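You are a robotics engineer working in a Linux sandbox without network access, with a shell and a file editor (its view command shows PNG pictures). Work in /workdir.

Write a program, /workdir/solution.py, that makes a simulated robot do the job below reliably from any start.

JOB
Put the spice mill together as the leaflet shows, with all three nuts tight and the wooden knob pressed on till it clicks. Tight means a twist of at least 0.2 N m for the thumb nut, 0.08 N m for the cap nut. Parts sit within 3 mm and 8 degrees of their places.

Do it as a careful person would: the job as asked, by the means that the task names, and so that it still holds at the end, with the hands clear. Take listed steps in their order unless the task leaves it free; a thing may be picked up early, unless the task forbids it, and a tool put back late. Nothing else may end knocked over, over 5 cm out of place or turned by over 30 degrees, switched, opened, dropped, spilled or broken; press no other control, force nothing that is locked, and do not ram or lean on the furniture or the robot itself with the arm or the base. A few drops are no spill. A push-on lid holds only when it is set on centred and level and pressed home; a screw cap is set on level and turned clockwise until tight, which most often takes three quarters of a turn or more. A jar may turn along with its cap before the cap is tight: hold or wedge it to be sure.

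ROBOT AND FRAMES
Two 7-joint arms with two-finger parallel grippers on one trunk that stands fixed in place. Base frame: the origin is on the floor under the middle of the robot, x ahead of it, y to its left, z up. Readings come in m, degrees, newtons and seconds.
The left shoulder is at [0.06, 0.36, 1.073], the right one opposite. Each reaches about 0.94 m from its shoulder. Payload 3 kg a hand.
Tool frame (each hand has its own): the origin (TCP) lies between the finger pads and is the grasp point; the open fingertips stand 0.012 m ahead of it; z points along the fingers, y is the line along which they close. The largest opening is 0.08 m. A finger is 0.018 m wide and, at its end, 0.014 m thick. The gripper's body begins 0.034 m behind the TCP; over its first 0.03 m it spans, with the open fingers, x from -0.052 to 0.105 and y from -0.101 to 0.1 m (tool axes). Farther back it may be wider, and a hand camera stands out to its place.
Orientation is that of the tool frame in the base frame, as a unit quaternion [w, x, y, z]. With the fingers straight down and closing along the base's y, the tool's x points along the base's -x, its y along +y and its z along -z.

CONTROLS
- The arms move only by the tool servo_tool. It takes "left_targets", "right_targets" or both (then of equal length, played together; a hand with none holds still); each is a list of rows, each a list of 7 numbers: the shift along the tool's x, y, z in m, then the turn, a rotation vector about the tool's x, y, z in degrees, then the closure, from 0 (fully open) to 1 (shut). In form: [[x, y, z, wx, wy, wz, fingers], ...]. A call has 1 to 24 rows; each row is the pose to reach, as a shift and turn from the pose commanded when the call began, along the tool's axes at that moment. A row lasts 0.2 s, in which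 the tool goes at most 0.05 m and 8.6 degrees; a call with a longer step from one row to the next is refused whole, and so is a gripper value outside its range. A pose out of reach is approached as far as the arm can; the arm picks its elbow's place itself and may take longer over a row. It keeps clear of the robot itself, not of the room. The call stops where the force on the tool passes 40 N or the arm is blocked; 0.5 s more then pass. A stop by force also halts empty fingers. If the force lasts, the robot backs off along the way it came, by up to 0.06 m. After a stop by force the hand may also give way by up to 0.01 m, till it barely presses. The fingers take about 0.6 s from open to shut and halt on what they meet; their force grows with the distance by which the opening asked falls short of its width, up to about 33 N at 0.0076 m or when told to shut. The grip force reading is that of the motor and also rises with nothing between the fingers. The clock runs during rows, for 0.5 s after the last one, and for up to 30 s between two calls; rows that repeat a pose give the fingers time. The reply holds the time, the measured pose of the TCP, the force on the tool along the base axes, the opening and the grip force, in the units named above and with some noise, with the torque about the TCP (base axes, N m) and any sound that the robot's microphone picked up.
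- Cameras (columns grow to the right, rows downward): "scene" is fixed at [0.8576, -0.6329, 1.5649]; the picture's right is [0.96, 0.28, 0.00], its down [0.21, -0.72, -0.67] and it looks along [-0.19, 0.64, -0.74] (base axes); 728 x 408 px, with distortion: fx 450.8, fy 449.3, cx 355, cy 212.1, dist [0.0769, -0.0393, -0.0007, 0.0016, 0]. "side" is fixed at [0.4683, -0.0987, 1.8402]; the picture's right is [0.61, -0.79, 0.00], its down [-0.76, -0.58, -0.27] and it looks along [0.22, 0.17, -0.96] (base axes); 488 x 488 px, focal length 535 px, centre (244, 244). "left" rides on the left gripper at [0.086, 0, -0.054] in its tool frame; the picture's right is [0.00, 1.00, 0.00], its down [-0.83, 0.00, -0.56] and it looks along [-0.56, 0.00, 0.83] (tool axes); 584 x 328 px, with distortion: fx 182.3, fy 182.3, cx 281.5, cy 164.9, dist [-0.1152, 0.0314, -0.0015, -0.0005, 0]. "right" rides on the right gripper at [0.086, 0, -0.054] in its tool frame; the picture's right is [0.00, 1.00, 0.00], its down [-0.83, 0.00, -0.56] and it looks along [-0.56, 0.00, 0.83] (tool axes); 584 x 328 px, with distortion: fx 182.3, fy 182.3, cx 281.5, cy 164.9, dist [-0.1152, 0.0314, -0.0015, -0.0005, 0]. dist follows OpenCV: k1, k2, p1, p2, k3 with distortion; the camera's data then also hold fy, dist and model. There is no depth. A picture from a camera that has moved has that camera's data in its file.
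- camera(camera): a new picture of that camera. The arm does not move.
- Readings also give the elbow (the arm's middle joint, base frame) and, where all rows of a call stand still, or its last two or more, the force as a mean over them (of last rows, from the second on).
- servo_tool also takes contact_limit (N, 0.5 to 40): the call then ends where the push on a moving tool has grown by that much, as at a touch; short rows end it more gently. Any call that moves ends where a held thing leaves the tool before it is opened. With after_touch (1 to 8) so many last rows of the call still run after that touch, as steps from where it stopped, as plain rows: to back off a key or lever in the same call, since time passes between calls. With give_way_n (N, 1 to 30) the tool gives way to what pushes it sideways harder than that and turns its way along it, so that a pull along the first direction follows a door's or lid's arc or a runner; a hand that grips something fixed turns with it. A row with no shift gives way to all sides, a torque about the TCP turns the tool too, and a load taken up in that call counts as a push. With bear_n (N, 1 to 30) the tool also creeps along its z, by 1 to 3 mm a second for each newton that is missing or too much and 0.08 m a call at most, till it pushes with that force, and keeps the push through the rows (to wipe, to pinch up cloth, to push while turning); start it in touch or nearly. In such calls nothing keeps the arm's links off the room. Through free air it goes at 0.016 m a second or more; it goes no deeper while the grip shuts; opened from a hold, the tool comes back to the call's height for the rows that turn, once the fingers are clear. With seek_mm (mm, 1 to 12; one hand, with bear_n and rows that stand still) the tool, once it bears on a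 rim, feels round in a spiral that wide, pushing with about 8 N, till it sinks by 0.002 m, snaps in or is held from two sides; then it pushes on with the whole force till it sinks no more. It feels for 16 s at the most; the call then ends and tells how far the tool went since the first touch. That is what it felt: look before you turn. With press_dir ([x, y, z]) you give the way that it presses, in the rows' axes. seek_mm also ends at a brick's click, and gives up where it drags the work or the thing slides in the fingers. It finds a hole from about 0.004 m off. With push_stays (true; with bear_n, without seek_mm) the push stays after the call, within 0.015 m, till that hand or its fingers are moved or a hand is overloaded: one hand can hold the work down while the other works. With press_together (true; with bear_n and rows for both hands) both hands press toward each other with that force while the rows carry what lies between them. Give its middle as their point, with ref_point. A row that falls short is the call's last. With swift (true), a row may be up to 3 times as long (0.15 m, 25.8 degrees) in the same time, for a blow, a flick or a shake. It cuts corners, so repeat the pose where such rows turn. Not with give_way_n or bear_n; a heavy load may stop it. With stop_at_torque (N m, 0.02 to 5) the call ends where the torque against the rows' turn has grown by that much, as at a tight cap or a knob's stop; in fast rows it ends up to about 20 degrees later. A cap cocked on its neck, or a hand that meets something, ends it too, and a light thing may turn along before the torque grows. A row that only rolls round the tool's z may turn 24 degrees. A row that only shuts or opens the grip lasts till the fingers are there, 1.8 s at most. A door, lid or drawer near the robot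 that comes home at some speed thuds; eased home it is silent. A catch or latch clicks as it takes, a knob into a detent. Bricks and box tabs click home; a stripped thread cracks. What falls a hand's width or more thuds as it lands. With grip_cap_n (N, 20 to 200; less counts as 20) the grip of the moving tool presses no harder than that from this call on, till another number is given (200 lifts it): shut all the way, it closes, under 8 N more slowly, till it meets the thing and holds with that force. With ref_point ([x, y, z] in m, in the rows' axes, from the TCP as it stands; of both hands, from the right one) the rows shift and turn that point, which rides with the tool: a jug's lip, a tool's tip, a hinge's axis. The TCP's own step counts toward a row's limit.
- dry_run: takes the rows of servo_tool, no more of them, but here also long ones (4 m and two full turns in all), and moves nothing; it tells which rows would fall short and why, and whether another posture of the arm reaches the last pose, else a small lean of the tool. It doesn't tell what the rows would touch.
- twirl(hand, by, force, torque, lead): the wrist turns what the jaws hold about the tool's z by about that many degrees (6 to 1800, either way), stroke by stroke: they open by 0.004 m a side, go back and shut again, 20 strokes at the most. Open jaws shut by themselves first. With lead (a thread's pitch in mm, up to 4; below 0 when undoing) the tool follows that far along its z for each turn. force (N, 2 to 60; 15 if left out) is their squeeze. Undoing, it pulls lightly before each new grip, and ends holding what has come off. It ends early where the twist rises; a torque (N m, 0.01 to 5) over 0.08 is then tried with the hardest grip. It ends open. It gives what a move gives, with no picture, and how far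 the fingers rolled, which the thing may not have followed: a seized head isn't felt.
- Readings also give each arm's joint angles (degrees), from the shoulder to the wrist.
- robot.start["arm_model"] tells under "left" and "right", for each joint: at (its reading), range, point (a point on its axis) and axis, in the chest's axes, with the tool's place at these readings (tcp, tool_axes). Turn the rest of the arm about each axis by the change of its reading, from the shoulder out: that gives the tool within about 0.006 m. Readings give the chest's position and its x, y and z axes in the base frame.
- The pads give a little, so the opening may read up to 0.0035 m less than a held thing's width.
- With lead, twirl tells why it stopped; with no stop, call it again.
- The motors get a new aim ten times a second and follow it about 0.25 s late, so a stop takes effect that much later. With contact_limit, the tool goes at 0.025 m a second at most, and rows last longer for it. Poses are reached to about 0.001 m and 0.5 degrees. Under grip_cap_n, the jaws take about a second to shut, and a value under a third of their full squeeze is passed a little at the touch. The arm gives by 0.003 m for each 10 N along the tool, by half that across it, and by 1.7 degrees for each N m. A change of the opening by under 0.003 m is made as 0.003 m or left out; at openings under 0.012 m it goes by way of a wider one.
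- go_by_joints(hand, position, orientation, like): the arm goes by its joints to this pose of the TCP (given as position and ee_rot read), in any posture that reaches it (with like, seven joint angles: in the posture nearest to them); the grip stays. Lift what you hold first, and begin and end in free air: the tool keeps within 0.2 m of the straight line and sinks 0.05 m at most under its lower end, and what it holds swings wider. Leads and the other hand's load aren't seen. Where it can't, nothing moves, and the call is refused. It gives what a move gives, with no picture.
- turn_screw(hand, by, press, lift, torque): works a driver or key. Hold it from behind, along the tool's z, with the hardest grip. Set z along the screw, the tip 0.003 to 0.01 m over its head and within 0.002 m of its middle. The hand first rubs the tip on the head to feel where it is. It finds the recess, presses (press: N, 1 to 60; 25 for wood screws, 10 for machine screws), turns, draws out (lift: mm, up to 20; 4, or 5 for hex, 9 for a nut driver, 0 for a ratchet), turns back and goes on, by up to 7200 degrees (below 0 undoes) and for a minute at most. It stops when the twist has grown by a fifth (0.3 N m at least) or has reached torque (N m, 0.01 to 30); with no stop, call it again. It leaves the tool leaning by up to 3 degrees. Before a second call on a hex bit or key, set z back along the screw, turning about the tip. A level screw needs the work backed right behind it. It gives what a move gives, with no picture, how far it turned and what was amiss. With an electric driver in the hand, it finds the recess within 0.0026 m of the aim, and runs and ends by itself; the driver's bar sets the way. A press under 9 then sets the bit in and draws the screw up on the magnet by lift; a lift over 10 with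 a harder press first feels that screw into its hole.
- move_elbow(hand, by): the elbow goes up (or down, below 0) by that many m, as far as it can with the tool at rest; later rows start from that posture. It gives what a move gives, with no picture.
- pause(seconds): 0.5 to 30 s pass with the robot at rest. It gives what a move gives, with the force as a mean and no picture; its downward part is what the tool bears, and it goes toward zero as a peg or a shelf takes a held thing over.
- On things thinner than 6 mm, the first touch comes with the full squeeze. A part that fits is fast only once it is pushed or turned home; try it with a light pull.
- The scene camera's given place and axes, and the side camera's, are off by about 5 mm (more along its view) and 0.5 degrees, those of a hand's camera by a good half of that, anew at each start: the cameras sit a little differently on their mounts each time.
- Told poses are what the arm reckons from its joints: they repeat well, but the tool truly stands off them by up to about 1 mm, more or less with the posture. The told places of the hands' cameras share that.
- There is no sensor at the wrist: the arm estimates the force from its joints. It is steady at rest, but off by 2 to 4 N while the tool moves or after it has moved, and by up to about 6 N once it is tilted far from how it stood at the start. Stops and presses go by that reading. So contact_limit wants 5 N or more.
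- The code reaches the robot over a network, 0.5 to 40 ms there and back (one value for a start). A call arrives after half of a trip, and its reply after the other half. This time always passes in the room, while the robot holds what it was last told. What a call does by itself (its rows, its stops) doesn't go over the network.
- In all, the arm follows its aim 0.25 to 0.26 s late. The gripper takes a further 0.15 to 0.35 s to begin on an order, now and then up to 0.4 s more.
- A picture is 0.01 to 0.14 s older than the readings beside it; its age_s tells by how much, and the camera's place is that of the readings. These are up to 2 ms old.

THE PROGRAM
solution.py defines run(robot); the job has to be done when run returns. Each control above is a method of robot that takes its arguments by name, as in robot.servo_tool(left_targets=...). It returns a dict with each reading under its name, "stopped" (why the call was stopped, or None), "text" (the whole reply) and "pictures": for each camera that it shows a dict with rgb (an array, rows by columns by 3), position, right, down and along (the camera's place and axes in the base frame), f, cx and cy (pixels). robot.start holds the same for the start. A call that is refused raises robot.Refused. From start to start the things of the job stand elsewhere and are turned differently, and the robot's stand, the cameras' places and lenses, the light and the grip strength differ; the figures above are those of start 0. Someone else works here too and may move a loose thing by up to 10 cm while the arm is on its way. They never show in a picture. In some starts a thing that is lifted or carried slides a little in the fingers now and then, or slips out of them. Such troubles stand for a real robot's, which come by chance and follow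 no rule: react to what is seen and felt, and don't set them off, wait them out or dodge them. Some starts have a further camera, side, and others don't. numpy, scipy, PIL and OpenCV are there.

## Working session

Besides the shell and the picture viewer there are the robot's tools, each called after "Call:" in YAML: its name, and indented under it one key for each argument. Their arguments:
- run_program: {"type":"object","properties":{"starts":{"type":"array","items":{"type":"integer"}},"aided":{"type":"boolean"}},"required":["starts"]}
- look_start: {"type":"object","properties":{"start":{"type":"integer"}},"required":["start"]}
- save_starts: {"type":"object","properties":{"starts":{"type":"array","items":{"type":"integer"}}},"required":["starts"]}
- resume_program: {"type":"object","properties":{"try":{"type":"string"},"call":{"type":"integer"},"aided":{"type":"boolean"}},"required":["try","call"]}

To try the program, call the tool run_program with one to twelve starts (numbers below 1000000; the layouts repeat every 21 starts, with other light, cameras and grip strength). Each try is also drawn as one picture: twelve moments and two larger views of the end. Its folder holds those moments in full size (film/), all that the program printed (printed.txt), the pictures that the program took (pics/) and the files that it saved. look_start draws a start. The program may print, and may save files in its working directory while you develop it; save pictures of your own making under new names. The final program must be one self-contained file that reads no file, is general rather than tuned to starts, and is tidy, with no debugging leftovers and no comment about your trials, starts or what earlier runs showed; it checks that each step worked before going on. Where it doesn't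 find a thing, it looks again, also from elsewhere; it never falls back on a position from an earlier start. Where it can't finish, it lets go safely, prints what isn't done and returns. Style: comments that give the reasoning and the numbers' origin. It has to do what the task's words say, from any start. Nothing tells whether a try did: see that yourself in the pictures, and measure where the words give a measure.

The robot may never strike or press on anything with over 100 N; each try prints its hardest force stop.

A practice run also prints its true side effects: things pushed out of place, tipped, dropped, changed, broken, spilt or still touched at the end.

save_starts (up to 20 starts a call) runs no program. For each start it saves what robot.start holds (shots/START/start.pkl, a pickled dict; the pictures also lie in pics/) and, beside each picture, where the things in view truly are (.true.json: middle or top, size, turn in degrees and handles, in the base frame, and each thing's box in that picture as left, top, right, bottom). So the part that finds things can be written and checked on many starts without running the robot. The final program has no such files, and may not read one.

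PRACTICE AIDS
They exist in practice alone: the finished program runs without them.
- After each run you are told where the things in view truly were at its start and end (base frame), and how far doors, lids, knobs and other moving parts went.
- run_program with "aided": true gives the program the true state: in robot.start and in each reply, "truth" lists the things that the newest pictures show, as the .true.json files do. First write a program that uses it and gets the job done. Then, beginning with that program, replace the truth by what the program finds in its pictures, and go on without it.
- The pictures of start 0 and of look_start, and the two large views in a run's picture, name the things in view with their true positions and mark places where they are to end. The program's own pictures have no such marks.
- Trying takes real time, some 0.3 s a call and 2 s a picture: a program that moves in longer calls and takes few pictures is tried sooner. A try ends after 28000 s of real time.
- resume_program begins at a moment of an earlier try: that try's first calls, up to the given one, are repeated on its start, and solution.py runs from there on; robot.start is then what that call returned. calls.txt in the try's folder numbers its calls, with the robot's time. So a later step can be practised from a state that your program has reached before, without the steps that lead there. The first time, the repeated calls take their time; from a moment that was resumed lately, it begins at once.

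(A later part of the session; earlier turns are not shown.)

```bash
cd /workdir; cat > lg.sh <<'EOF'
#!/bin/bash
# compact log: lg.sh run [from-pattern]
sed -n "/${2:-.}/,\$p" runs/$1/log.txt | grep -v "^  case \|^setback\|^DONE\|unwound" | sed 's/the force on the tool changed by as much as was a/touch/; s/ Mz=[-0-9.]*//; s/ F=\[[^]]*\]//; s/  */ /g' | cut -c1-${3:-170}
EOF
chmod +x lg.sh; ./lg.sh 030_start12 "^plan cone" | grep -v "found\|confirm.*q 0.[7-9]\|confirm.*q 1.0" | head -130
```

```text
plan cone at [754.2 331.4 740. ] yaw 50.6 lean 0.0: None
plan cone at [754.2 331.4 740. ] yaw 50.6 lean 0.0: left cost 6.5 tilt 42->42 wind 56->56 goal [630. 240. 740.] yaw 50.6 lean 0.0 t=189
plan cone at [754.1 330.2 740. ] yaw 64.2 lean 0.0: left cost 5.3 tilt 42->42 wind 54->54 goal [630. 240. 740.] yaw 64.2 lean 0.0 t=199
 grasped t=211 p=[751.8 325.1 761.1] w=24.4 g=35.9 25.5
plan cone at [630.4 239.8 740. ] yaw 64.4 lean 0.0: right cost 2.1 tilt 42->42 wind 34->9 goal [757.1 95.7 830. ] yaw 38.6 lean 0.0 t=223
 grasped t=244 p=[625.7 237. 761.7] w=24.4 g=35.9 25.5
 #59 sight cone moved [-0.2 -0.4 0. ] 0.0 q 0.84 | slid [-0.5 -0.4 -2.9] q 0.81 w=24.4
 insert t=260 p=[752.5 93.8 848.7] w=24.4 g=36.5 cone 3.0 [0. 0. 0.] 0
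 #63 inspect cone high -0.4 lean 0 q 0.86
 truth cone [758. 96. 824.] tilt 0 | in case [ 0. 0. 84.] -60
plan ring at [687. 324.2 740. ] yaw 32.3 lean 0.0: left cost 4.2 tilt 50->50 wind 62->9 goal [757.5 95.1 824. ] yaw -21.4 lean 0.0 t=268
 unwind t=270 p=[ 610.9 428.7 1090.4] w=60.3 g=0.0 [57.3, 1.0, -64.6, 115.1, 0.6, 64.4, -117.7]
 #68 confirm ring moved [ 0.1 -1.3] -0.2 lean 0 q 0.68
 grasped t=287 p=[686. 317.9 765.6] w=44.7 g=35.9 44.6
 #72 sight ring moved [ 0.2 -1.3 0. ] 0.0 q 0.49 | slid [-0.4 -1. -4.2] q 0.65 w=44.7
 insert t=304 p=[752.2 94.4 852.3] w=44.7 g=35.7 touch ring -1.5 [0. 0. 0.] 0
 #76 inspect ring high -0.4 lean 0 q 0.91
 truth ring [758. 96. 824.] tilt 0 | in case [ 0. 0. 84.] -60
plan hopper at [836.7 358.2 740. ] yaw 0.0 lean 0.0: left cost 1.0 tilt 43->43 wind 10->39 goal [757.1 96.1 837. ] yaw 28.6 lean 0.0 t=310
 unwind t=312 p=[634.9 118.5 918. ] w=19.7 g=0.1 [16.1, 21.2, 1.8, 117.7, -124.1, 6.5, -51.4]
 grasped t=325 p=[829.7 395.3 779. ] w=4.3 g=35.3 4.0
 #85 sight hopper moved [0.7 0.5 0. ] 0.0 q 0.72 | slid [-0. 1.1 1.5] q 0.83 w=4.3
 insert t=342 p=[731.7 124.1 875.8] w=4.3 g=36.0 hopper -0.35 [0. 0. 0.] 0
 #89 inspect hopper high 0.0 lean 0 q 0.81
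 truth hopper [758. 95. 837.] tilt 0 | in case [ 1. -0.2 97. ] 22
plan bridge at [ 828.4 -134.2 740. ] yaw 84.3 lean 0.0: right cost 9.6 tilt 20->20 wind -96->-81 goal [757.3 95.4 880. ] yaw 98.8 lean 0.0 t=349
 grasped t=366 p=[ 825.2 -160.2 756.8] w=25.8 g=36.1 26
 #96 sight bridge moved [-0.8 -0.6 0. ] -0.4 q 0.92 | slid [-0.8 -1.1 0.3] q 0.92 w=25.8
 insert t=383 p=[761.4 68.1 898.1] w=25.8 g=35.9 touch bridge 1.31 [0. 0. 0.] 0
 #100 inspect bridge high -0.5 lean 0 q 0.96
 truth bridge [757. 95. 880.] tilt 0 | in case [ 0.8 -1.1 140. ] 0
plan bush at [874. -37.6 740. ] yaw 0.0 lean 0.0: right cost 7.5 tilt 45->45 wind 40->19 goal [757.2 94.6 880. ] yaw -21.3 lean 0.0 t=393
 grasped t=404 p=[873.6 -37.8 766.7] w=22.3 g=36.1 23.4
 #107 sight bush moved [ 0.1 -0.2 0. ] 0.0 q 0.91 | slid [-0.2 -0.2 -1.4] q 0.94 w=22.3
 insert t=417 p=[757.3 95.6 916.2] w=22.3 g=35.6 touch bush 9.51 [0. 0. 0.] 0
 insert t=423 p=[757.7 95.6 916. ] w=22.3 g=36.0 touch bush 9.31 [0.78 0.45 0. ] 0
 insert t=427 p=[757.8 96.3 916.6] w=22.3 g=36.3 touch bush 9.91 [0. 0.9 0. ] 0
 insert t=432 p=[756.3 96.2 906.5] w=22.3 g=34.9 touch bush -0.19 [-0.78 0.45 0. ] 0
 #114 inspect bush high -0.8 lean 0 q 0.49
 truth bush [757. 97. 880.] tilt 0 | in case [ -1.1 -0.8 140. ] -65
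plan thumb nut at [ 797. -294.7 740. ] yaw 0.0 lean 0.0: right cost 0.5 tilt 35->35 wind 10->19 goal [750. 143.4 896. ] yaw 8.7 lean 0.0 t=437
 grasped t=448 p=[ 796.9 -295. 758.9] w=25.5 g=36.2 26.8
 #121 sight thumb nut moved [ 0.2 -0.4 0. ] 0.0 q 0.95 | slid [ 0.2 -0.4 -0.1] q 0.95 w=25.5
 insert t=462 p=[749.3 144.4 915.1] w=25.5 g=36.7 touch thumb nut 6.21 [0. 0. 0.] 0
 #125 inspect thumb nut high 0.1 lean 0 q 0.95
 truth thumb nut [ 716. -226. 740.] tilt 0 | in case [311.5 -91.9 0. ] 10
 truth second thumb nut [750. 145. 896.] tilt 0 | in case [-49.6 -0.2 156. ] -35
plan second thumb nut at [ 715.7 -226.9 740. ] yaw 0.0 lean 0.0: right cost 0.0 tilt 35->35 wind 0->19 goal [765.4 44.3 896. ] yaw 18.6 lean 0.0 t=467
 grasped t=479 p=[ 714.9 -227. 758.5] w=25.8 g=36.5 26.8
 #132 sight second thumb nut moved [ 0.3 -0. 0. ] 0.0 q 0.89 | slid [ 0.1 -0.1 -0.4] q 0.92 w=25.8
 insert t=491 p=[764.3 45.4 914.6] w=25.5 g=35.9 touch second thumb nut 6.11 [0. 0. 0.] 0
 #136 inspect second thumb nut high -0.4 lean 0 q 0.95
 truth thumb nut [765. 46. 896.] tilt 0 | in case [ 50.5 -0.9 156. ] 27
 truth second thumb nut [750. 145. 896.] tilt 0 | in case [-49.6 -0.2 156. ] -35
 unwind t=497 p=[ 611. 429.6 1090.2] w=36.5 g=0.0 [70.5, 3.2, -78.7, 114.8, 3.2, 64.9, -119.7]
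 twirl t=575 p=[765.6 46.5 911. ] w=40.9 g=0.0 {'fingers rolled': 900.0, 'strokes': 7} 0.0
 twirl t=640 p=[765.8 46. 908.3] w=40.9 g=0.0 {'fingers rolled': 900.0, 'strokes': 7} 900.0
 twirl t=660 p=[765.3 46. 907. ] w=40.9 g=0.0 {'fingers rolled': 250.0, 'strokes': 3} 1800.0
 twirl t=670 p=[765.7 46.3 907. ] w=41.2 g=0.1 {'fingers rolled': 90.0, 'strokes': 2} 2050.0
 twirl t=688 p=[765.5 45.9 907.5] w=40.6 g=0.1 the twist at the wrist rose to the torque asked fo {'fingers rolled': 44.0, 'strokes': 2} 2140.0
 twirl t=703 p=[765.4 45.7 906.6] w=40.6 g=0.0 the twist at the wrist rose to the torque asked fo {'fingers rolled': 2.0, 'strokes': 2} 2184.0
 truth thumb nut [765. 46. 890.] tilt 0 | in case [ 50.5 -0.9 150. ] 8
 truth second thumb nut [750. 145. 896.] tilt 0 | in case [-49.6 -0.2 156. ] -35
 twirl t=777 p=[750.5 145. 910.9] w=40.9 g=0.3 {'fingers rolled': 900.0, 'strokes': 7} 0.0
 twirl t=841 p=[750.4 145.1 907.9] w=40.9 g=0.2 {'fingers rolled': 900.0, 'strokes': 7} 900.0
 twirl t=861 p=[750.5 145. 908.1] w=40.9 g=0.0 {'fingers rolled': 250.0, 'strokes': 3} 1800.0
 twirl t=872 p=[748.7 145.3 907.2] w=40.9 g=0.0 {'fingers rolled': 90.0, 'strokes': 2} 2050.0
 twirl t=891 p=[750.6 144.8 907. ] w=40.6 g=0.1 the twist at the wrist rose to the torque asked fo {'fingers rolled': 53.0, 'strokes': 2} 2140.0
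 twirl t=905 p=[751.2 143.3 906.9] w=40.6 g=0.1 the twist at the wrist rose to the torque asked fo {'fingers rolled': 2.0, 'strokes': 2} 2193.0
 truth thumb nut [765. 46. 890.] tilt 0 | in case [ 50.5 -0.9 150. ] 8
 truth second thumb nut [750. 145. 890.] tilt 0 | in case [-49.6 -0.2 150. ] -64
plan spacer at [706.5 -38.3 740. ] yaw 0.0 lean 0.0: right cost 0.1 tilt 35->35 wind 20->19 goal [758.1 94.7 900. ] yaw -1.3 lean 0.3 t=909
 grasped t=927 p=[705.8 -38.8 757.2] w=26.4 g=35.9 27.8
 #163 sight spacer moved [0.1 0.3 0. ] 0.0 q 0.98 | slid [ 0.1 0.3 -0.1] q 0.98 w=26.4
 insert t=939 p=[756.8 95.6 917.1] w=26.4 g=35.5 spacer -0.08 [0. 0. 0.] 0
 #167 inspect spacer high 0.8 lean 0 q 0.58
 truth spacer [758. 96. 900.] tilt 0 | in case [ 0. 0. 160.] -35
plan crank at [605.6 -2.3 740. ] yaw -80.3 lean 0.0: left cost 4.2 tilt 0->1 wind 80->78 goal [757.5 94.8 912. ] yaw -81.8 lean 1.0 t=944
 grasped t=962 p=[607.2 -2. 757.1] w=22.3 g=35.8 23.6
 #174 sight crank moved [ 0.5 -2.3 0. ] 7.8 q 0.78 | slid [ 1.1 -0.4 1.5] q 0.70 w=22.3
 insert t=974 p=[758.4 97.8 929.2] w=22.3 g=36.4 touch crank 0.19 [0. 0. 0.] 0
 #178 inspect crank high 2.4 lean 9 q 0.89
 truth crank [758.7 95.4 900. ] tilt 8 | in case [ 0.7 0.6 160. ] 1
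plan cap nut at [ 780.8 -239.6 740. ] yaw 0.0 lean 0.0: right cost 0.1 tilt 35->35 wind 0->19 goal [757.3 96.2 927.7] yaw 18.6 lean 3.1 t=982
 grasped t=997 p=[ 780.5 -239.6 758.4] w=26.1 g=35.2 26.2
 #185 sight cap nut moved [ 0.6 -0.5 0. ] 0.0 q 0.91 | slid [ 1.2 -0.4 1.2] q 0.91 w=26.1
 insert t=1012 p=[756.9 94.8 946.8] w=26.1 g=35.8 touch cap nut 7.3 [0. 0. 0.] 0
 #189 inspect cap nut high 3.2 lean 0 q 0.94
 truth cap nut [758. 96. 928.] tilt 0 | in case [ 0. 0. 188.] 41
 #192 confirm crank moved [ 0.3 -1.6] 2.9 lean 17 q 0.50
 fenced t=1032 p=[777.3 5.9 903.7] w=26.1 g=0.1 
 #195 confirm cap nut moved [-1.7 3.1] -2.6 lean 26 q 0.65
 twirl t=1058 p=[759.6 98.6 922.7] w=41.5 g=0.2 the twist at the wrist rose to the torque asked fo {'fingers rolled': 63.0, 'strokes': 3} 0.0
 twirl t=1069 p=[758.7 97.9 944.4] w=41.5 g=0.1 {'fingers rolled': 90.0, 'strokes': 2} 63.0
 twirl t=1080 p=[758. 99.7 944.7] w=41.5 g=0.0 {'fingers rolled': 90.0, 'strokes': 2} 153.0
 twirl t=1092 p=[757.4 98.1 943.9] w=41.5 g=0.0 {'fingers rolled': 90.0, 'strokes': 2} 243.0
 twirl t=1103 p=[757.4 97.7 944.6] w=41.5 g=0.1 {'fingers rolled': 90.0, 'strokes': 2} 333.0
 twirl t=1114 p=[758.2 98. 943. ] w=41.5 g=0.0 {'fingers rolled': 90.0, 'strokes': 2} 423.0
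 twirl t=1126 p=[757.6 97.3 943.6] w=41.5 g=0.2 {'fingers rolled': 90.0, 'strokes': 2} 513.0
 twirl t=1138 p=[757.3 98.1 942.8] w=41.2 g=0.1 {'fingers rolled': 90.0, 'strokes': 2} 603.0
 twirl t=1149 p=[757.6 98.1 943. ] w=41.2 g=0.0 {'fingers rolled': 90.0, 'strokes': 2} 693.0
 twirl t=1160 p=[758. 98.1 943. ] w=41.2 g=0.0 {'fingers rolled': 90.0, 'strokes': 2} 783.0
 twirl t=1172 p=[758.3 99. 941.9] w=41.2 g=0.0 {'fingers rolled': 90.0, 'strokes': 2} 873.0
 twirl t=1183 p=[757.7 97.2 942.5] w=40.9 g=0.1 {'fingers rolled': 90.0, 'strokes': 2} 963.0
 twirl t=1194 p=[758.8 98.7 942.2] w=40.9 g=0.2 {'fingers rolled': 90.0, 'strokes': 2} 1053.0
 twirl t=1206 p=[758.6 97.8 941.1] w=40.9 g=0.1 {'fingers rolled': 90.0, 'strokes': 2} 1143.0
 twirl t=1217 p=[758.5 98.5 941.1] w=40.9 g=0.1 {'fingers rolled': 90.0, 'strokes': 2} 1233.0
 twirl t=1229 p=[757.2 98.4 941.1] w=40.9 g=0.0 {'fingers rolled': 90.0, 'strokes': 2} 1323.0
 twirl t=1240 p=[756.2 97.2 941.1] w=40.9 g=0.2 {'fingers rolled': 90.0, 'strokes': 2} 1413.0
 twirl t=1252 p=[758.4 97.5 941. ] w=41.2 g=0.0 {'fingers rolled': 90.0, 'strokes': 2} 1503.0
 twirl t=1263 p=[757.4 98.8 940. ] w=41.2 g=0.1 {'fingers rolled': 90.0, 'strokes': 2} 1593.0
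 twirl t=1274 p=[757.8 97.6 940.3] w=41.2 g=0.0 {'fingers rolled': 90.0, 'strokes': 2} 1683.0
 twirl t=1286 p=[758.1 97.7 939.4] w=41.5 g=0.1 {'fingers rolled': 90.0, 'strokes': 2} 1773.0
 twirl t=1297 p=[758.7 98. 940.1] w=41.5 g=0.0 {'fingers rolled': 90.0, 'strokes': 2} 1863.0
 twirl t=1308 p=[757.3 98.1 938.8] w=41.5 g=0.1 {'fingers rolled': 90.0, 'strokes': 2} 1953.0
 twirl t=1319 p=[757.1 97.4 939.7] w=41.2 g=0.0 {'fingers rolled': 90.0, 'strokes': 2} 2043.0
 twirl t=1330 p=[758.1 97.7 938.5] w=40.9 g=0.1 {'fingers rolled': 90.0, 'strokes': 2} 2133.0
 twirl t=1349 p=[756. 97.1 938.3] w=40.9 g=0.0 the twist at the wrist rose to the torque asked fo {'fingers rolled': 39.0, 'strokes': 2} 2223.0
 twirl t=1363 p=[756.7 98. 939. ] w=40.0 g=0.1 the twist at the wrist rose to the torque asked fo {'fingers rolled': 2.0, 'strokes': 2} 2262.0
 truth cap nut [759. 95. 922.] tilt 1 | in case [ 1.1 0.8 182. ] 32
 #225 confirm crank moved [ 2. -10.3] -16.6 lean 44 q 0.22
MISHAP Mishap('the crank is not where it was') ['t=1376 p=[756.1 97.2 981.6] w=36.0 g=0.0 ']
#227 survey t=1416 cpu=69 {}
#230 survey t=1482 cpu=98 {}
#233 survey t=1534 cpu=112 {}
#236 survey t=1599 cpu=141 {}
#239 survey t=1667 cpu=172 {}
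#242 survey t=1720 cpu=189 {}
#245 survey t=1787 cpu=222 {}
not done: turn the crank along the bridge; set the knob on; press the knob home; check the crank's turn
```

```bash
cd /workdir && ./lg.sh 030_start2 "^plan cone" | grep -v "found\|confirm.*q 0.[7-9]\|confirm.*q 1.0\|twirl\|grasped" | head -110
```

```text
plan cone at [765.2 324.4 740. ] yaw 3.0 lean 0.0: left cost 2.9 tilt 42->42 wind -27->-26 goal [782.8 84.4 830. ] yaw 4.0 lean 0.0 t=205
 #48 confirm cone moved [-0.2 -0. ] 0.0 lean 0 q 0.61
 #49 confirm cone moved [-0.1 -0.7] 0.0 lean 0 q 0.52
MISHAP Mishap('the left arm was held up on its way') ["t=222 p=[774.7 99.7 981.7] w=24.1 g=30.0 {'left hand out of reach, approached as far as the arm can': 'row 10 (row 
 truth cone [782. 97. 960.] tilt 1 | in case [ -9. -6.6 220. ] 22
 unwind t=233 p=[758.8 326. 810.1] w=30.4 g=0.1 [-24.3, 55.8, 21.8, 82.6, -140.3, -13.6, -78.3]
#54 survey t=272 cpu=50 {}
 #68 examined cone 0.62 [765. 321.9 740. ] yaw 33.1 lean 0.0[err 1.2 6d tilt 0]
plan cone at [765. 321.9 740. ] yaw 33.1 lean 0.0: left cost 5.4 tilt 42->42 wind 8->-21 goal [784.2 85.8 830. ] yaw 4.1 lean 0.0 t=290
 #72 confirm cone moved [ 0.3 -0.2] 0.0 lean 0 q 0.65
 #73 confirm cone moved [-0. 0.3] 0.0 lean 0 q 0.54
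 #75 sight cone moved [-0.3 -0.5 0. ] 0.0 q 0.66 | slid [-0.5 -0.3 -1.2] q 0.69 w=24.4
 insert t=319 p=[776.6 86.3 848.6] w=24.4 g=29.9 cone 3.41 [0. 0. 0.] 0
 #79 inspect cone high -0.9 lean 0 q 0.81
 truth cone [784. 85. 824.] tilt 0 | in case [ 0.9 0.4 84. ] -4
plan ring at [610.5 335.5 740. ] yaw 38.8 lean 0.0: left cost 4.2 tilt 42->42 wind 69->-26 goal [782.5 84. 824. ] yaw -55.7 lean 0.0 t=326
 #84 confirm ring moved [ 0.1 -0.4] 0.0 lean 0 q 0.59
 #86 sight ring moved [-0.7 -0.5 0. ] 0.0 q 0.77 | slid [-0.8 -0.4 -1.6] q 0.85 w=44.6
 insert t=356 p=[778.4 87.3 851.7] w=44.6 g=29.5 ring 1.31 [0. 0. 0.] 0
 #90 inspect ring high 0.1 lean 0 q 0.90
 truth ring [784. 86. 824.] tilt 0 | in case [ 0. 0. 84.] -60
plan hopper at [849.8 394.4 740. ] yaw 0.0 lean 0.0: left cost 0.5 tilt 43->43 wind 20->4 goal [782.9 84. 837. ] yaw -15.8 lean 0.0 t=364
 #97 sight hopper moved [1.4 0.6 0. ] 0.0 q 0.49 | slid [1.1 2.6 3.8] q 0.74 w=4.3
 insert t=389 p=[778.9 122.5 875.3] w=4.6 g=29.8 hopper -0.25 [0. 0. 0.] 0
 #101 inspect hopper high 0.2 lean 0 q 0.73
 truth hopper [783. 85. 837.] tilt 0 | in case [ 1.3 -0.5 97. ] 28
plan bridge at [ 836.5 -161.4 740. ] yaw 77.0 lean 0.0: right cost 8.3 tilt 20->20 wind -103->-116 goal [782.7 83.7 880. ] yaw 64.2 lean 0.0 t=395
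 #108 sight bridge moved [0.8 0.9 0. ] 0.2 q 0.95 | slid [0.3 0. 0.5] q 0.95 w=25.7
 insert t=428 p=[772.1 61.9 896.6] w=25.7 g=29.7 touch bridge -0.2 [0. 0. 0.] 0
 #112 inspect bridge high 0.8 lean 0 q 0.88
 truth bridge [783. 85. 880.] tilt 0 | in case [ 1.3 -0.5 140. ] 1
plan bush at [816.8 -56.7 740. ] yaw 0.0 lean 0.0: right cost 4.4 tilt 35->35 wind 40->-6 goal [783.1 86.9 880. ] yaw -45.5 lean 0.0 t=438
 #119 sight bush moved [-0.4 0.7 0. ] 0.0 q 0.90 | slid [-0.6 0.7 -0.5] q 0.89 w=23.1
 insert t=463 p=[784.3 86. 906.2] w=23.1 g=30.1 touch bush -0.09 [0. 0. 0.] 0
 #123 inspect bush high 1.5 lean 0 q 0.81
 truth bush [784. 85. 880.] tilt 0 | in case [ 0.9 0.4 140. ] -13
plan thumb nut at [ 738.6 -305.6 740. ] yaw 0.0 lean 0.0: right cost 2.1 tilt 35->35 wind -10->34 goal [805.3 131.4 896. ] yaw 44.4 lean 0.0 t=469
 #130 sight thumb nut moved [ 0.1 -0.3 0. ] 0.0 q 0.95 | slid [0.6 0.1 1.5] q 0.96 w=25.7
 insert t=495 p=[805.5 130.9 914.8] w=25.7 g=30.1 touch thumb nut 5.91 [0. 0. 0.] 0
 #134 inspect thumb nut high 0.7 lean 0 q 0.97
 truth thumb nut [ 711. -240. 740.] tilt 0 | in case [325. 77.3 0. ] 20
 truth second thumb nut [805. 131. 896.] tilt 0 | in case [-49.7 -0.9 156. ] 46
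plan second thumb nut at [ 711.3 -238.8 740. ] yaw 0.0 lean 0.0: right cost 0.2 tilt 35->35 wind 0->24 goal [762.1 40.8 896. ] yaw 24.4 lean 0.1 t=501
 #141 sight second thumb nut moved [ 0.2 -0.2 0. ] 0.0 q 0.89 | slid [ 0.3 -0.1 0.3] q 0.89 w=26.1
 insert t=524 p=[762.4 40.5 914.5] w=26.1 g=29.7 touch second thumb nut 6.01 [0. 0. 0.] 0
 #145 inspect second thumb nut high 1.6 lean 0 q 0.96
 truth thumb nut [762. 40. 896.] tilt 0 | in case [ 51. -0.5 156. ] 42
 truth second thumb nut [805. 131. 896.] tilt 0 | in case [-49.7 0. 156. ] 45
 unwind t=531 p=[ 610.8 429.7 1090.7] w=36.6 g=0.1 [64.0, 1.4, -71.6, 115.0, 1.4, 64.5, -118.4]
 truth thumb nut [762. 40. 890.] tilt 0 | in case [ 50.1 -0. 150. ] 19
 truth second thumb nut [805. 130. 896.] tilt 0 | in case [-49.7 -0.9 156. ] 46
 truth thumb nut [762. 40. 890.] tilt 0 | in case [ 50.1 -0. 150. ] 20
 truth second thumb nut [805. 131. 890.] tilt 0 | in case [-50.6 -1.3 150. ] 20
plan spacer at [ 674.9 -165.8 740. ] yaw 0.0 lean 0.0: left cost 1.3 tilt 25->25 wind -50->-16 goal [783. 84.5 900. ] yaw 34.2 lean 0.7 t=942
 #172 sight spacer moved [-0.3 -0.3 0. ] 0.0 q 0.66 | slid [ 0.2 -0.4 0.7] q 0.68 w=27.1
 insert t=973 p=[783.6 84.2 917.2] w=27.1 g=29.6 spacer -0.05 [0. 0. 0.] 0
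 #176 inspect spacer high 2.0 lean 0 q 0.92
 truth spacer [784. 85. 900.] tilt 0 | in case [ 0. 0. 160.] 36
plan crank at [584.6 -32. 740. ] yaw -61.1 lean 0.0: left cost 4.2 tilt 10->10 wind 99->44 goal [782.2 84.2 911.9] yaw -116.3 lean 2.0 t=979
 #183 sight crank moved [-1. -1.7 0. ] 6.1 q 0.69 | slid [ 4.2 2.9 -1.3] q 0.38 w=22.4
 insert t=1003 p=[784.6 85.4 929. ] w=22.4 g=30.2 touch crank 0.38 [0. 0. 0.] 0
 #187 inspect crank high 4.8 lean 10 q 0.84
MISHAP Mishap('the crank is not down on its place') ['t=1010 p=[661. 106.7 979.5] w=28.4 g=0.1 ']
#189 survey t=1050 cpu=86 {'crank': (784, 84, 900, 8)}
#192 survey t=1110 cpu=109 {'crank': (784, 84, 900, 8)}
#195 survey t=1161 cpu=123 {'crank': (784, 84, 900, 8)}
#198 survey t=1223 cpu=148 {'crank': (784, 84, 900, 8)}
#201 survey t=1285 cpu=171 {'crank': (784, 84, 900, 8)}
#204 survey t=1335 cpu=184 {'crank': (784, 84, 900, 8)}
#207 survey t=1401 cpu=211 {'crank': (784, 84, 900, 8)}
not done: mount the crank; mount the cap nut; tighten the cap nut; turn the crank along the bridge; set the knob on; press the knob home; check the crank's turn
```

```bash
cd /workdir && wc -l src/*.py && cat mk.sh dv.py y1.py lg.sh ed.py
```

```text
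  227 src/a_geom.py
   42 src/b_models.py
  198 src/c_view.py
  138 src/d_arm.py
  209 src/e_plan.py
  106 src/f_find.py
   88 src/g_bench.py
  207 src/h_eyes.py
  212 src/i_hands.py
  318 src/j_job.py
 1745 total
#!/bin/bash
cd /workdir; cat src/[a-y]_*.py > lib.py

# ---------- dev harness ----------
import json, pickle, time, traceback
NAMES={'mill case':('case',(0,0,0)),'spice drawer':('drawer',(0,-28,0)),'mill shaft':('shaft',(0,0,0)),'cone burr':('cone',(0,0,0)),'ring burr':('ring',(0,0,0)),
 'brass hopper':('hopper',(0,0,0)),'iron bridge':('bridge',(0,0,0)),'bronze bush':('bush',(0,0,0)),'spacer ring':('spacer',(0,0,0)),'crank arm':('crank',(-42,0,0)),
 'thumb nut':('thumb nut',(0,0,0)),'cap nut':('cap nut',(0,0,0)),'wooden knob':('knob',(0,0,0)),'shaft holder':('holder',(0,0,0)),'mill leaflet':('leaflet',(0,0,0))}
ORDER=['drawer','shaft','cone','ring','hopper','bridge','bush','thumb nut','second thumb nut','spacer','crank','cap nut','knob']
def truth(*rs):
    T={}; seen=set()
    for r in rs:
      for t in r.get('truth') or []:
        k=(t['name'],tuple(t['centre']))
        if t['name'] in NAMES and k not in seen:
            seen.add(k); n,off=NAMES[t['name']]
            P=Pose.upright([t['centre'][0]*1000,t['centre'][1]*1000,t['foot_top_z'][0]*1000],t['yaw'])@Pose(off); P.tilt=t['tilt']; P.top=t['foot_top_z'][1]*1000; P.raw=t
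            T['second '+n if n in T and n=='thumb nut' else n]=P
    return T
def show(P): return f"{P.p.round(1)} yaw {P.yaw:.1f} lean {P.lean:.1f}"
def keep(v,name):
    pickle.dump({k:(dict(p=x.p,R=x.R) if isinstance(x,Pose) else x) for k,x in v.__dict__.items() if k not in('smooth','cache','tones')}|{'rgb':v.rgb.astype(np.uint8)},open(name+'.pkl','wb'))
def loadv(name):
    d=pickle.load(open(name if name.endswith('.pkl') else name+'.pkl','rb')); v=View.__new__(View)
    for k,x in d.items(): setattr(v,k,Pose(x['p'],x['R']) if isinstance(x,dict) else x)
    v.rgb=v.rgb.astype(np.float32); v.smooth=cv2.GaussianBlur(v.rgb,(0,0),0.6); return v
def overlay(v,items,name,s=3):
    im=cv2.resize(v.rgb.astype(np.uint8),None,fx=s,fy=s,interpolation=cv2.INTER_CUBIC)
    for sh,pose in items:
        t=Trace(v,sh,pose,3,[i for i in items if i[0] is not sh])
        if len(t.points)==0: continue
        f,w=t.peaks(1.0)
        for (a,b),k in zip((t.pixels+0.5)*s-0.5,w*(abs(f)<1)): cv2.circle(im,(int(round(a)),int(round(b))),1,(0,255,0) if k>0.2 else (255,0,255),-1)
    cv2.imwrite(name+'.png',im[...,::-1])
Arm.squeeze=property(lambda a:a.read("grasp_force")); Arm.force=property(lambda a:np.array(a.reply.get(f"{a.name}_mean force",a.read("wrist_force"))))
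def state(a):
    r=a.reply; stop=(r['stopped'] or '').split(':',1)[-1][:50]
    extra={k:v for k,v in r.items() if not k.startswith(('left_','right_','chest','stop')) and k not in('t','text','pictures','truth','arm_model') and 'allow a turn' not in k}
    return f"t={r['t']:.0f} p={a.pose.p.round(1)} F={a.force.round(1)} Mz={a.read('moment')[2]:.2f} w={a.width:.1f} g={a.squeeze} {stop} {extra or ''}"
COUNT=[0]; TRUE={}
def err(job,p,pose):
    G=min((TRUE[k] for k in TRUE if k.endswith(p.name.replace('second ',''))),key=lambda G:flat(G.p-pose.p),default=None)
    return '' if G is None else f"[err {flat(G.p-pose.p):.1f} {wrap(pose.yaw-G.yaw,p.period) if p.period>10 else 0:.0f}d tilt {G.tilt}]"
def note(self,what,*x):
    COUNT[0]+=1; n=COUNT[0]
    if what=='plan':
        p,q=x; print(f"plan {p.name} at {show(p.pose)}:",q and f"{q.arm.name} cost {q.cost:.1f} tilt {180-(p.pose@q.grip).lean:.0f}->{180-(q.goal@q.grip).lean:.0f} wind {q.arm.winding(p.pose@q.grip):.0f}->{q.arm.winding(q.goal@q.grip):.0f} goal {show(q.goal)} t={max(a.reply['t'] for a in self.arms):.0f}")
    elif what=='confirm':
        v,p,pose,q=x; print(f"  #{n} confirm {p.name} moved {(pose.p-p.pose.p)[:2].round(1)} {wrap(pose.yaw-p.pose.yaw):.1f} lean {pose.lean:.0f} q {q:.2f}"); v.meta=(p.name,pose.p,pose.R,p.pose.p,p.pose.R); keep(v,f"v{n:03d}_confirm_{p.name}")
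    elif what=='sight':
        v,a,pose,q,slid,sq=x; p0=a.pose@a.held; print(f"  #{n} sight {a.load.name} moved {(pose.p-p0.p).round(1)} {wrap(pose.yaw-p0.yaw):.1f} q {q:.2f} | slid {(slid.p-p0.p).round(1)} q {sq:.2f} w={a.width:.1f}")
        v.meta=(a.load.name,p0.p,p0.R,self.case.pose.p,self.case.pose.R); keep(v,f"v{n:03d}_sight_{a.load.name}")
    elif what=='mount':
        a,case,q=x; print('mount',a.name,a.mount.p.round(2),Rotation.from_matrix(a.mount.R).as_rotvec(degrees=True).round(2),show(case),round(q,2))
    elif what=='survey':
        for i,v in enumerate(x[0]): keep(v,f"v{n:03d}_sv{i}")
        TRUE.clear(); TRUE.update(alltruth(self.robot,'left','scene','side')); print(f"#{n} survey t={max(a.reply['t'] for a in self.arms):.0f} cpu={time.process_time():.0f}",{k:(*P.p.round().astype(int).tolist(),P.tilt) for k,P in TRUE.items() if P.tilt>5 and k!='leaflet'})
        pickle.dump({k:(P.p,P.R,P.raw) for k,P in TRUE.items()},open(f"v{n:03d}_truth.pkl",'wb'))
    elif what=='found':
        p,m,pose=x; print(f"  found {p.name} {m:.2f}",pose and show(pose)+err(self,p,pose))
    elif what=='examined':
        p,m,pose,V=x; TRUE.update(alltruth(self.robot,self.working[0].name)); print(f"  #{n} examined {p.name} {m:.2f}",pose and show(pose)+err(self,p,pose))
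        for i,v in enumerate(V): v.meta=(p.name,*((pose.p,pose.R) if pose else ())); keep(v,f"v{n:03d}_ex{i}")
    elif what=='inspect':
        v,p,pose,high,q=x; print(f"  #{n} inspect {p.name} high {high:.1f} lean {pose.lean:.0f} q {q:.2f}"); v.meta=(p.name,pose.p,pose.R); keep(v,f"v{n:03d}_inspect_{p.name}")
    elif what=='mishap':
        print('MISHAP',repr(x[0]),[state(a) for a in self.working]); 
        if not isinstance(x[0],Mishap): print(traceback.format_exc())
        for a in self.working:
            keep(a.look(),f"v{n:03d}_mishap_{a.name}")
            if a.load: tell(self,a.load.name,cams=(a.name,'scene','side'))
    elif what=='done':
        print('DONE',x[0][0],f"t={max(a.reply['t'] for a in self.arms):.0f}")
        if AIDED[0]: tell(self,x[0][2].name if len(x[0])>2 else 'case',cams=('scene',))
        hook(self,x[0])
    else:
        print(' ',what,*[state(i) if isinstance(i,Arm) else i.name if isinstance(i,Part) else show(i) if isinstance(i,Pose) else np.round(i,2) if isinstance(i,(float,np.ndarray)) else i for i in x])
Bench.note=note; AIDED=[False]
def hook(job,step): pass
def alltruth(robot,*cams):
    rs=[]
    for c in cams or ('scene','side'):
        try: rs.append(robot.camera(camera=c))
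        except robot.Refused: pass
    return truth(*rs)
def tell(job,*names,cams=()):
    T=alltruth(job.robot,*cams)
    for n in names:
        for m in T:
            if m.endswith(n.replace('second ','')):
                P=T[m]; C=T.get('case',job.case.pose); print('    truth',m,P.p.round(1),'tilt',P.tilt,'| in case',(C.inverse()@P).p.round(1),round(wrap(P.yaw-C.yaw)))
    return T

import builtins
LOG=[]
def print(*a,**k):
    if not LOG: LOG.append(open('log.txt','w'))
    builtins.print(*a,file=LOG[0],flush=True)

main=run
def run(robot):
    AIDED[0]='truth' in robot.start
    try: main(robot)
    except Exception: print(traceback.format_exc())
    builtins.print(open('log.txt').read().splitlines()[-1][:300], '| mishaps', open('log.txt').read().count('MISHAP'))
#!/bin/bash
# compact log: lg.sh run [from-pattern]
sed -n "/${2:-.}/,\$p" runs/$1/log.txt | grep -v "^  case \|^setback\|^DONE\|unwound" | sed 's/the force on the tool changed by as much as was a/touch/; s/ Mz=[-0-9.]*//; s/ F=\[[^]]*\]//; s/  */ /g' | cut -c1-${3:-170}
def sub(f,a,b,cnt=1):
    f='src/'+f if not f.startswith(('dv','y','src')) else f
    s=open(f).read(); assert a in s,(f,a); open(f,'w').write(s.replace(a,b,cnt))
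def between(f,a,b,new):
    f='src/'+f if not f.startswith(('dv','y','src')) else f
    s=open(f).read(); i=s.index(a); j=s.index(b,i+1) if b else len(s); open(f,'w').write(s[:i]+new+s[j:])
```

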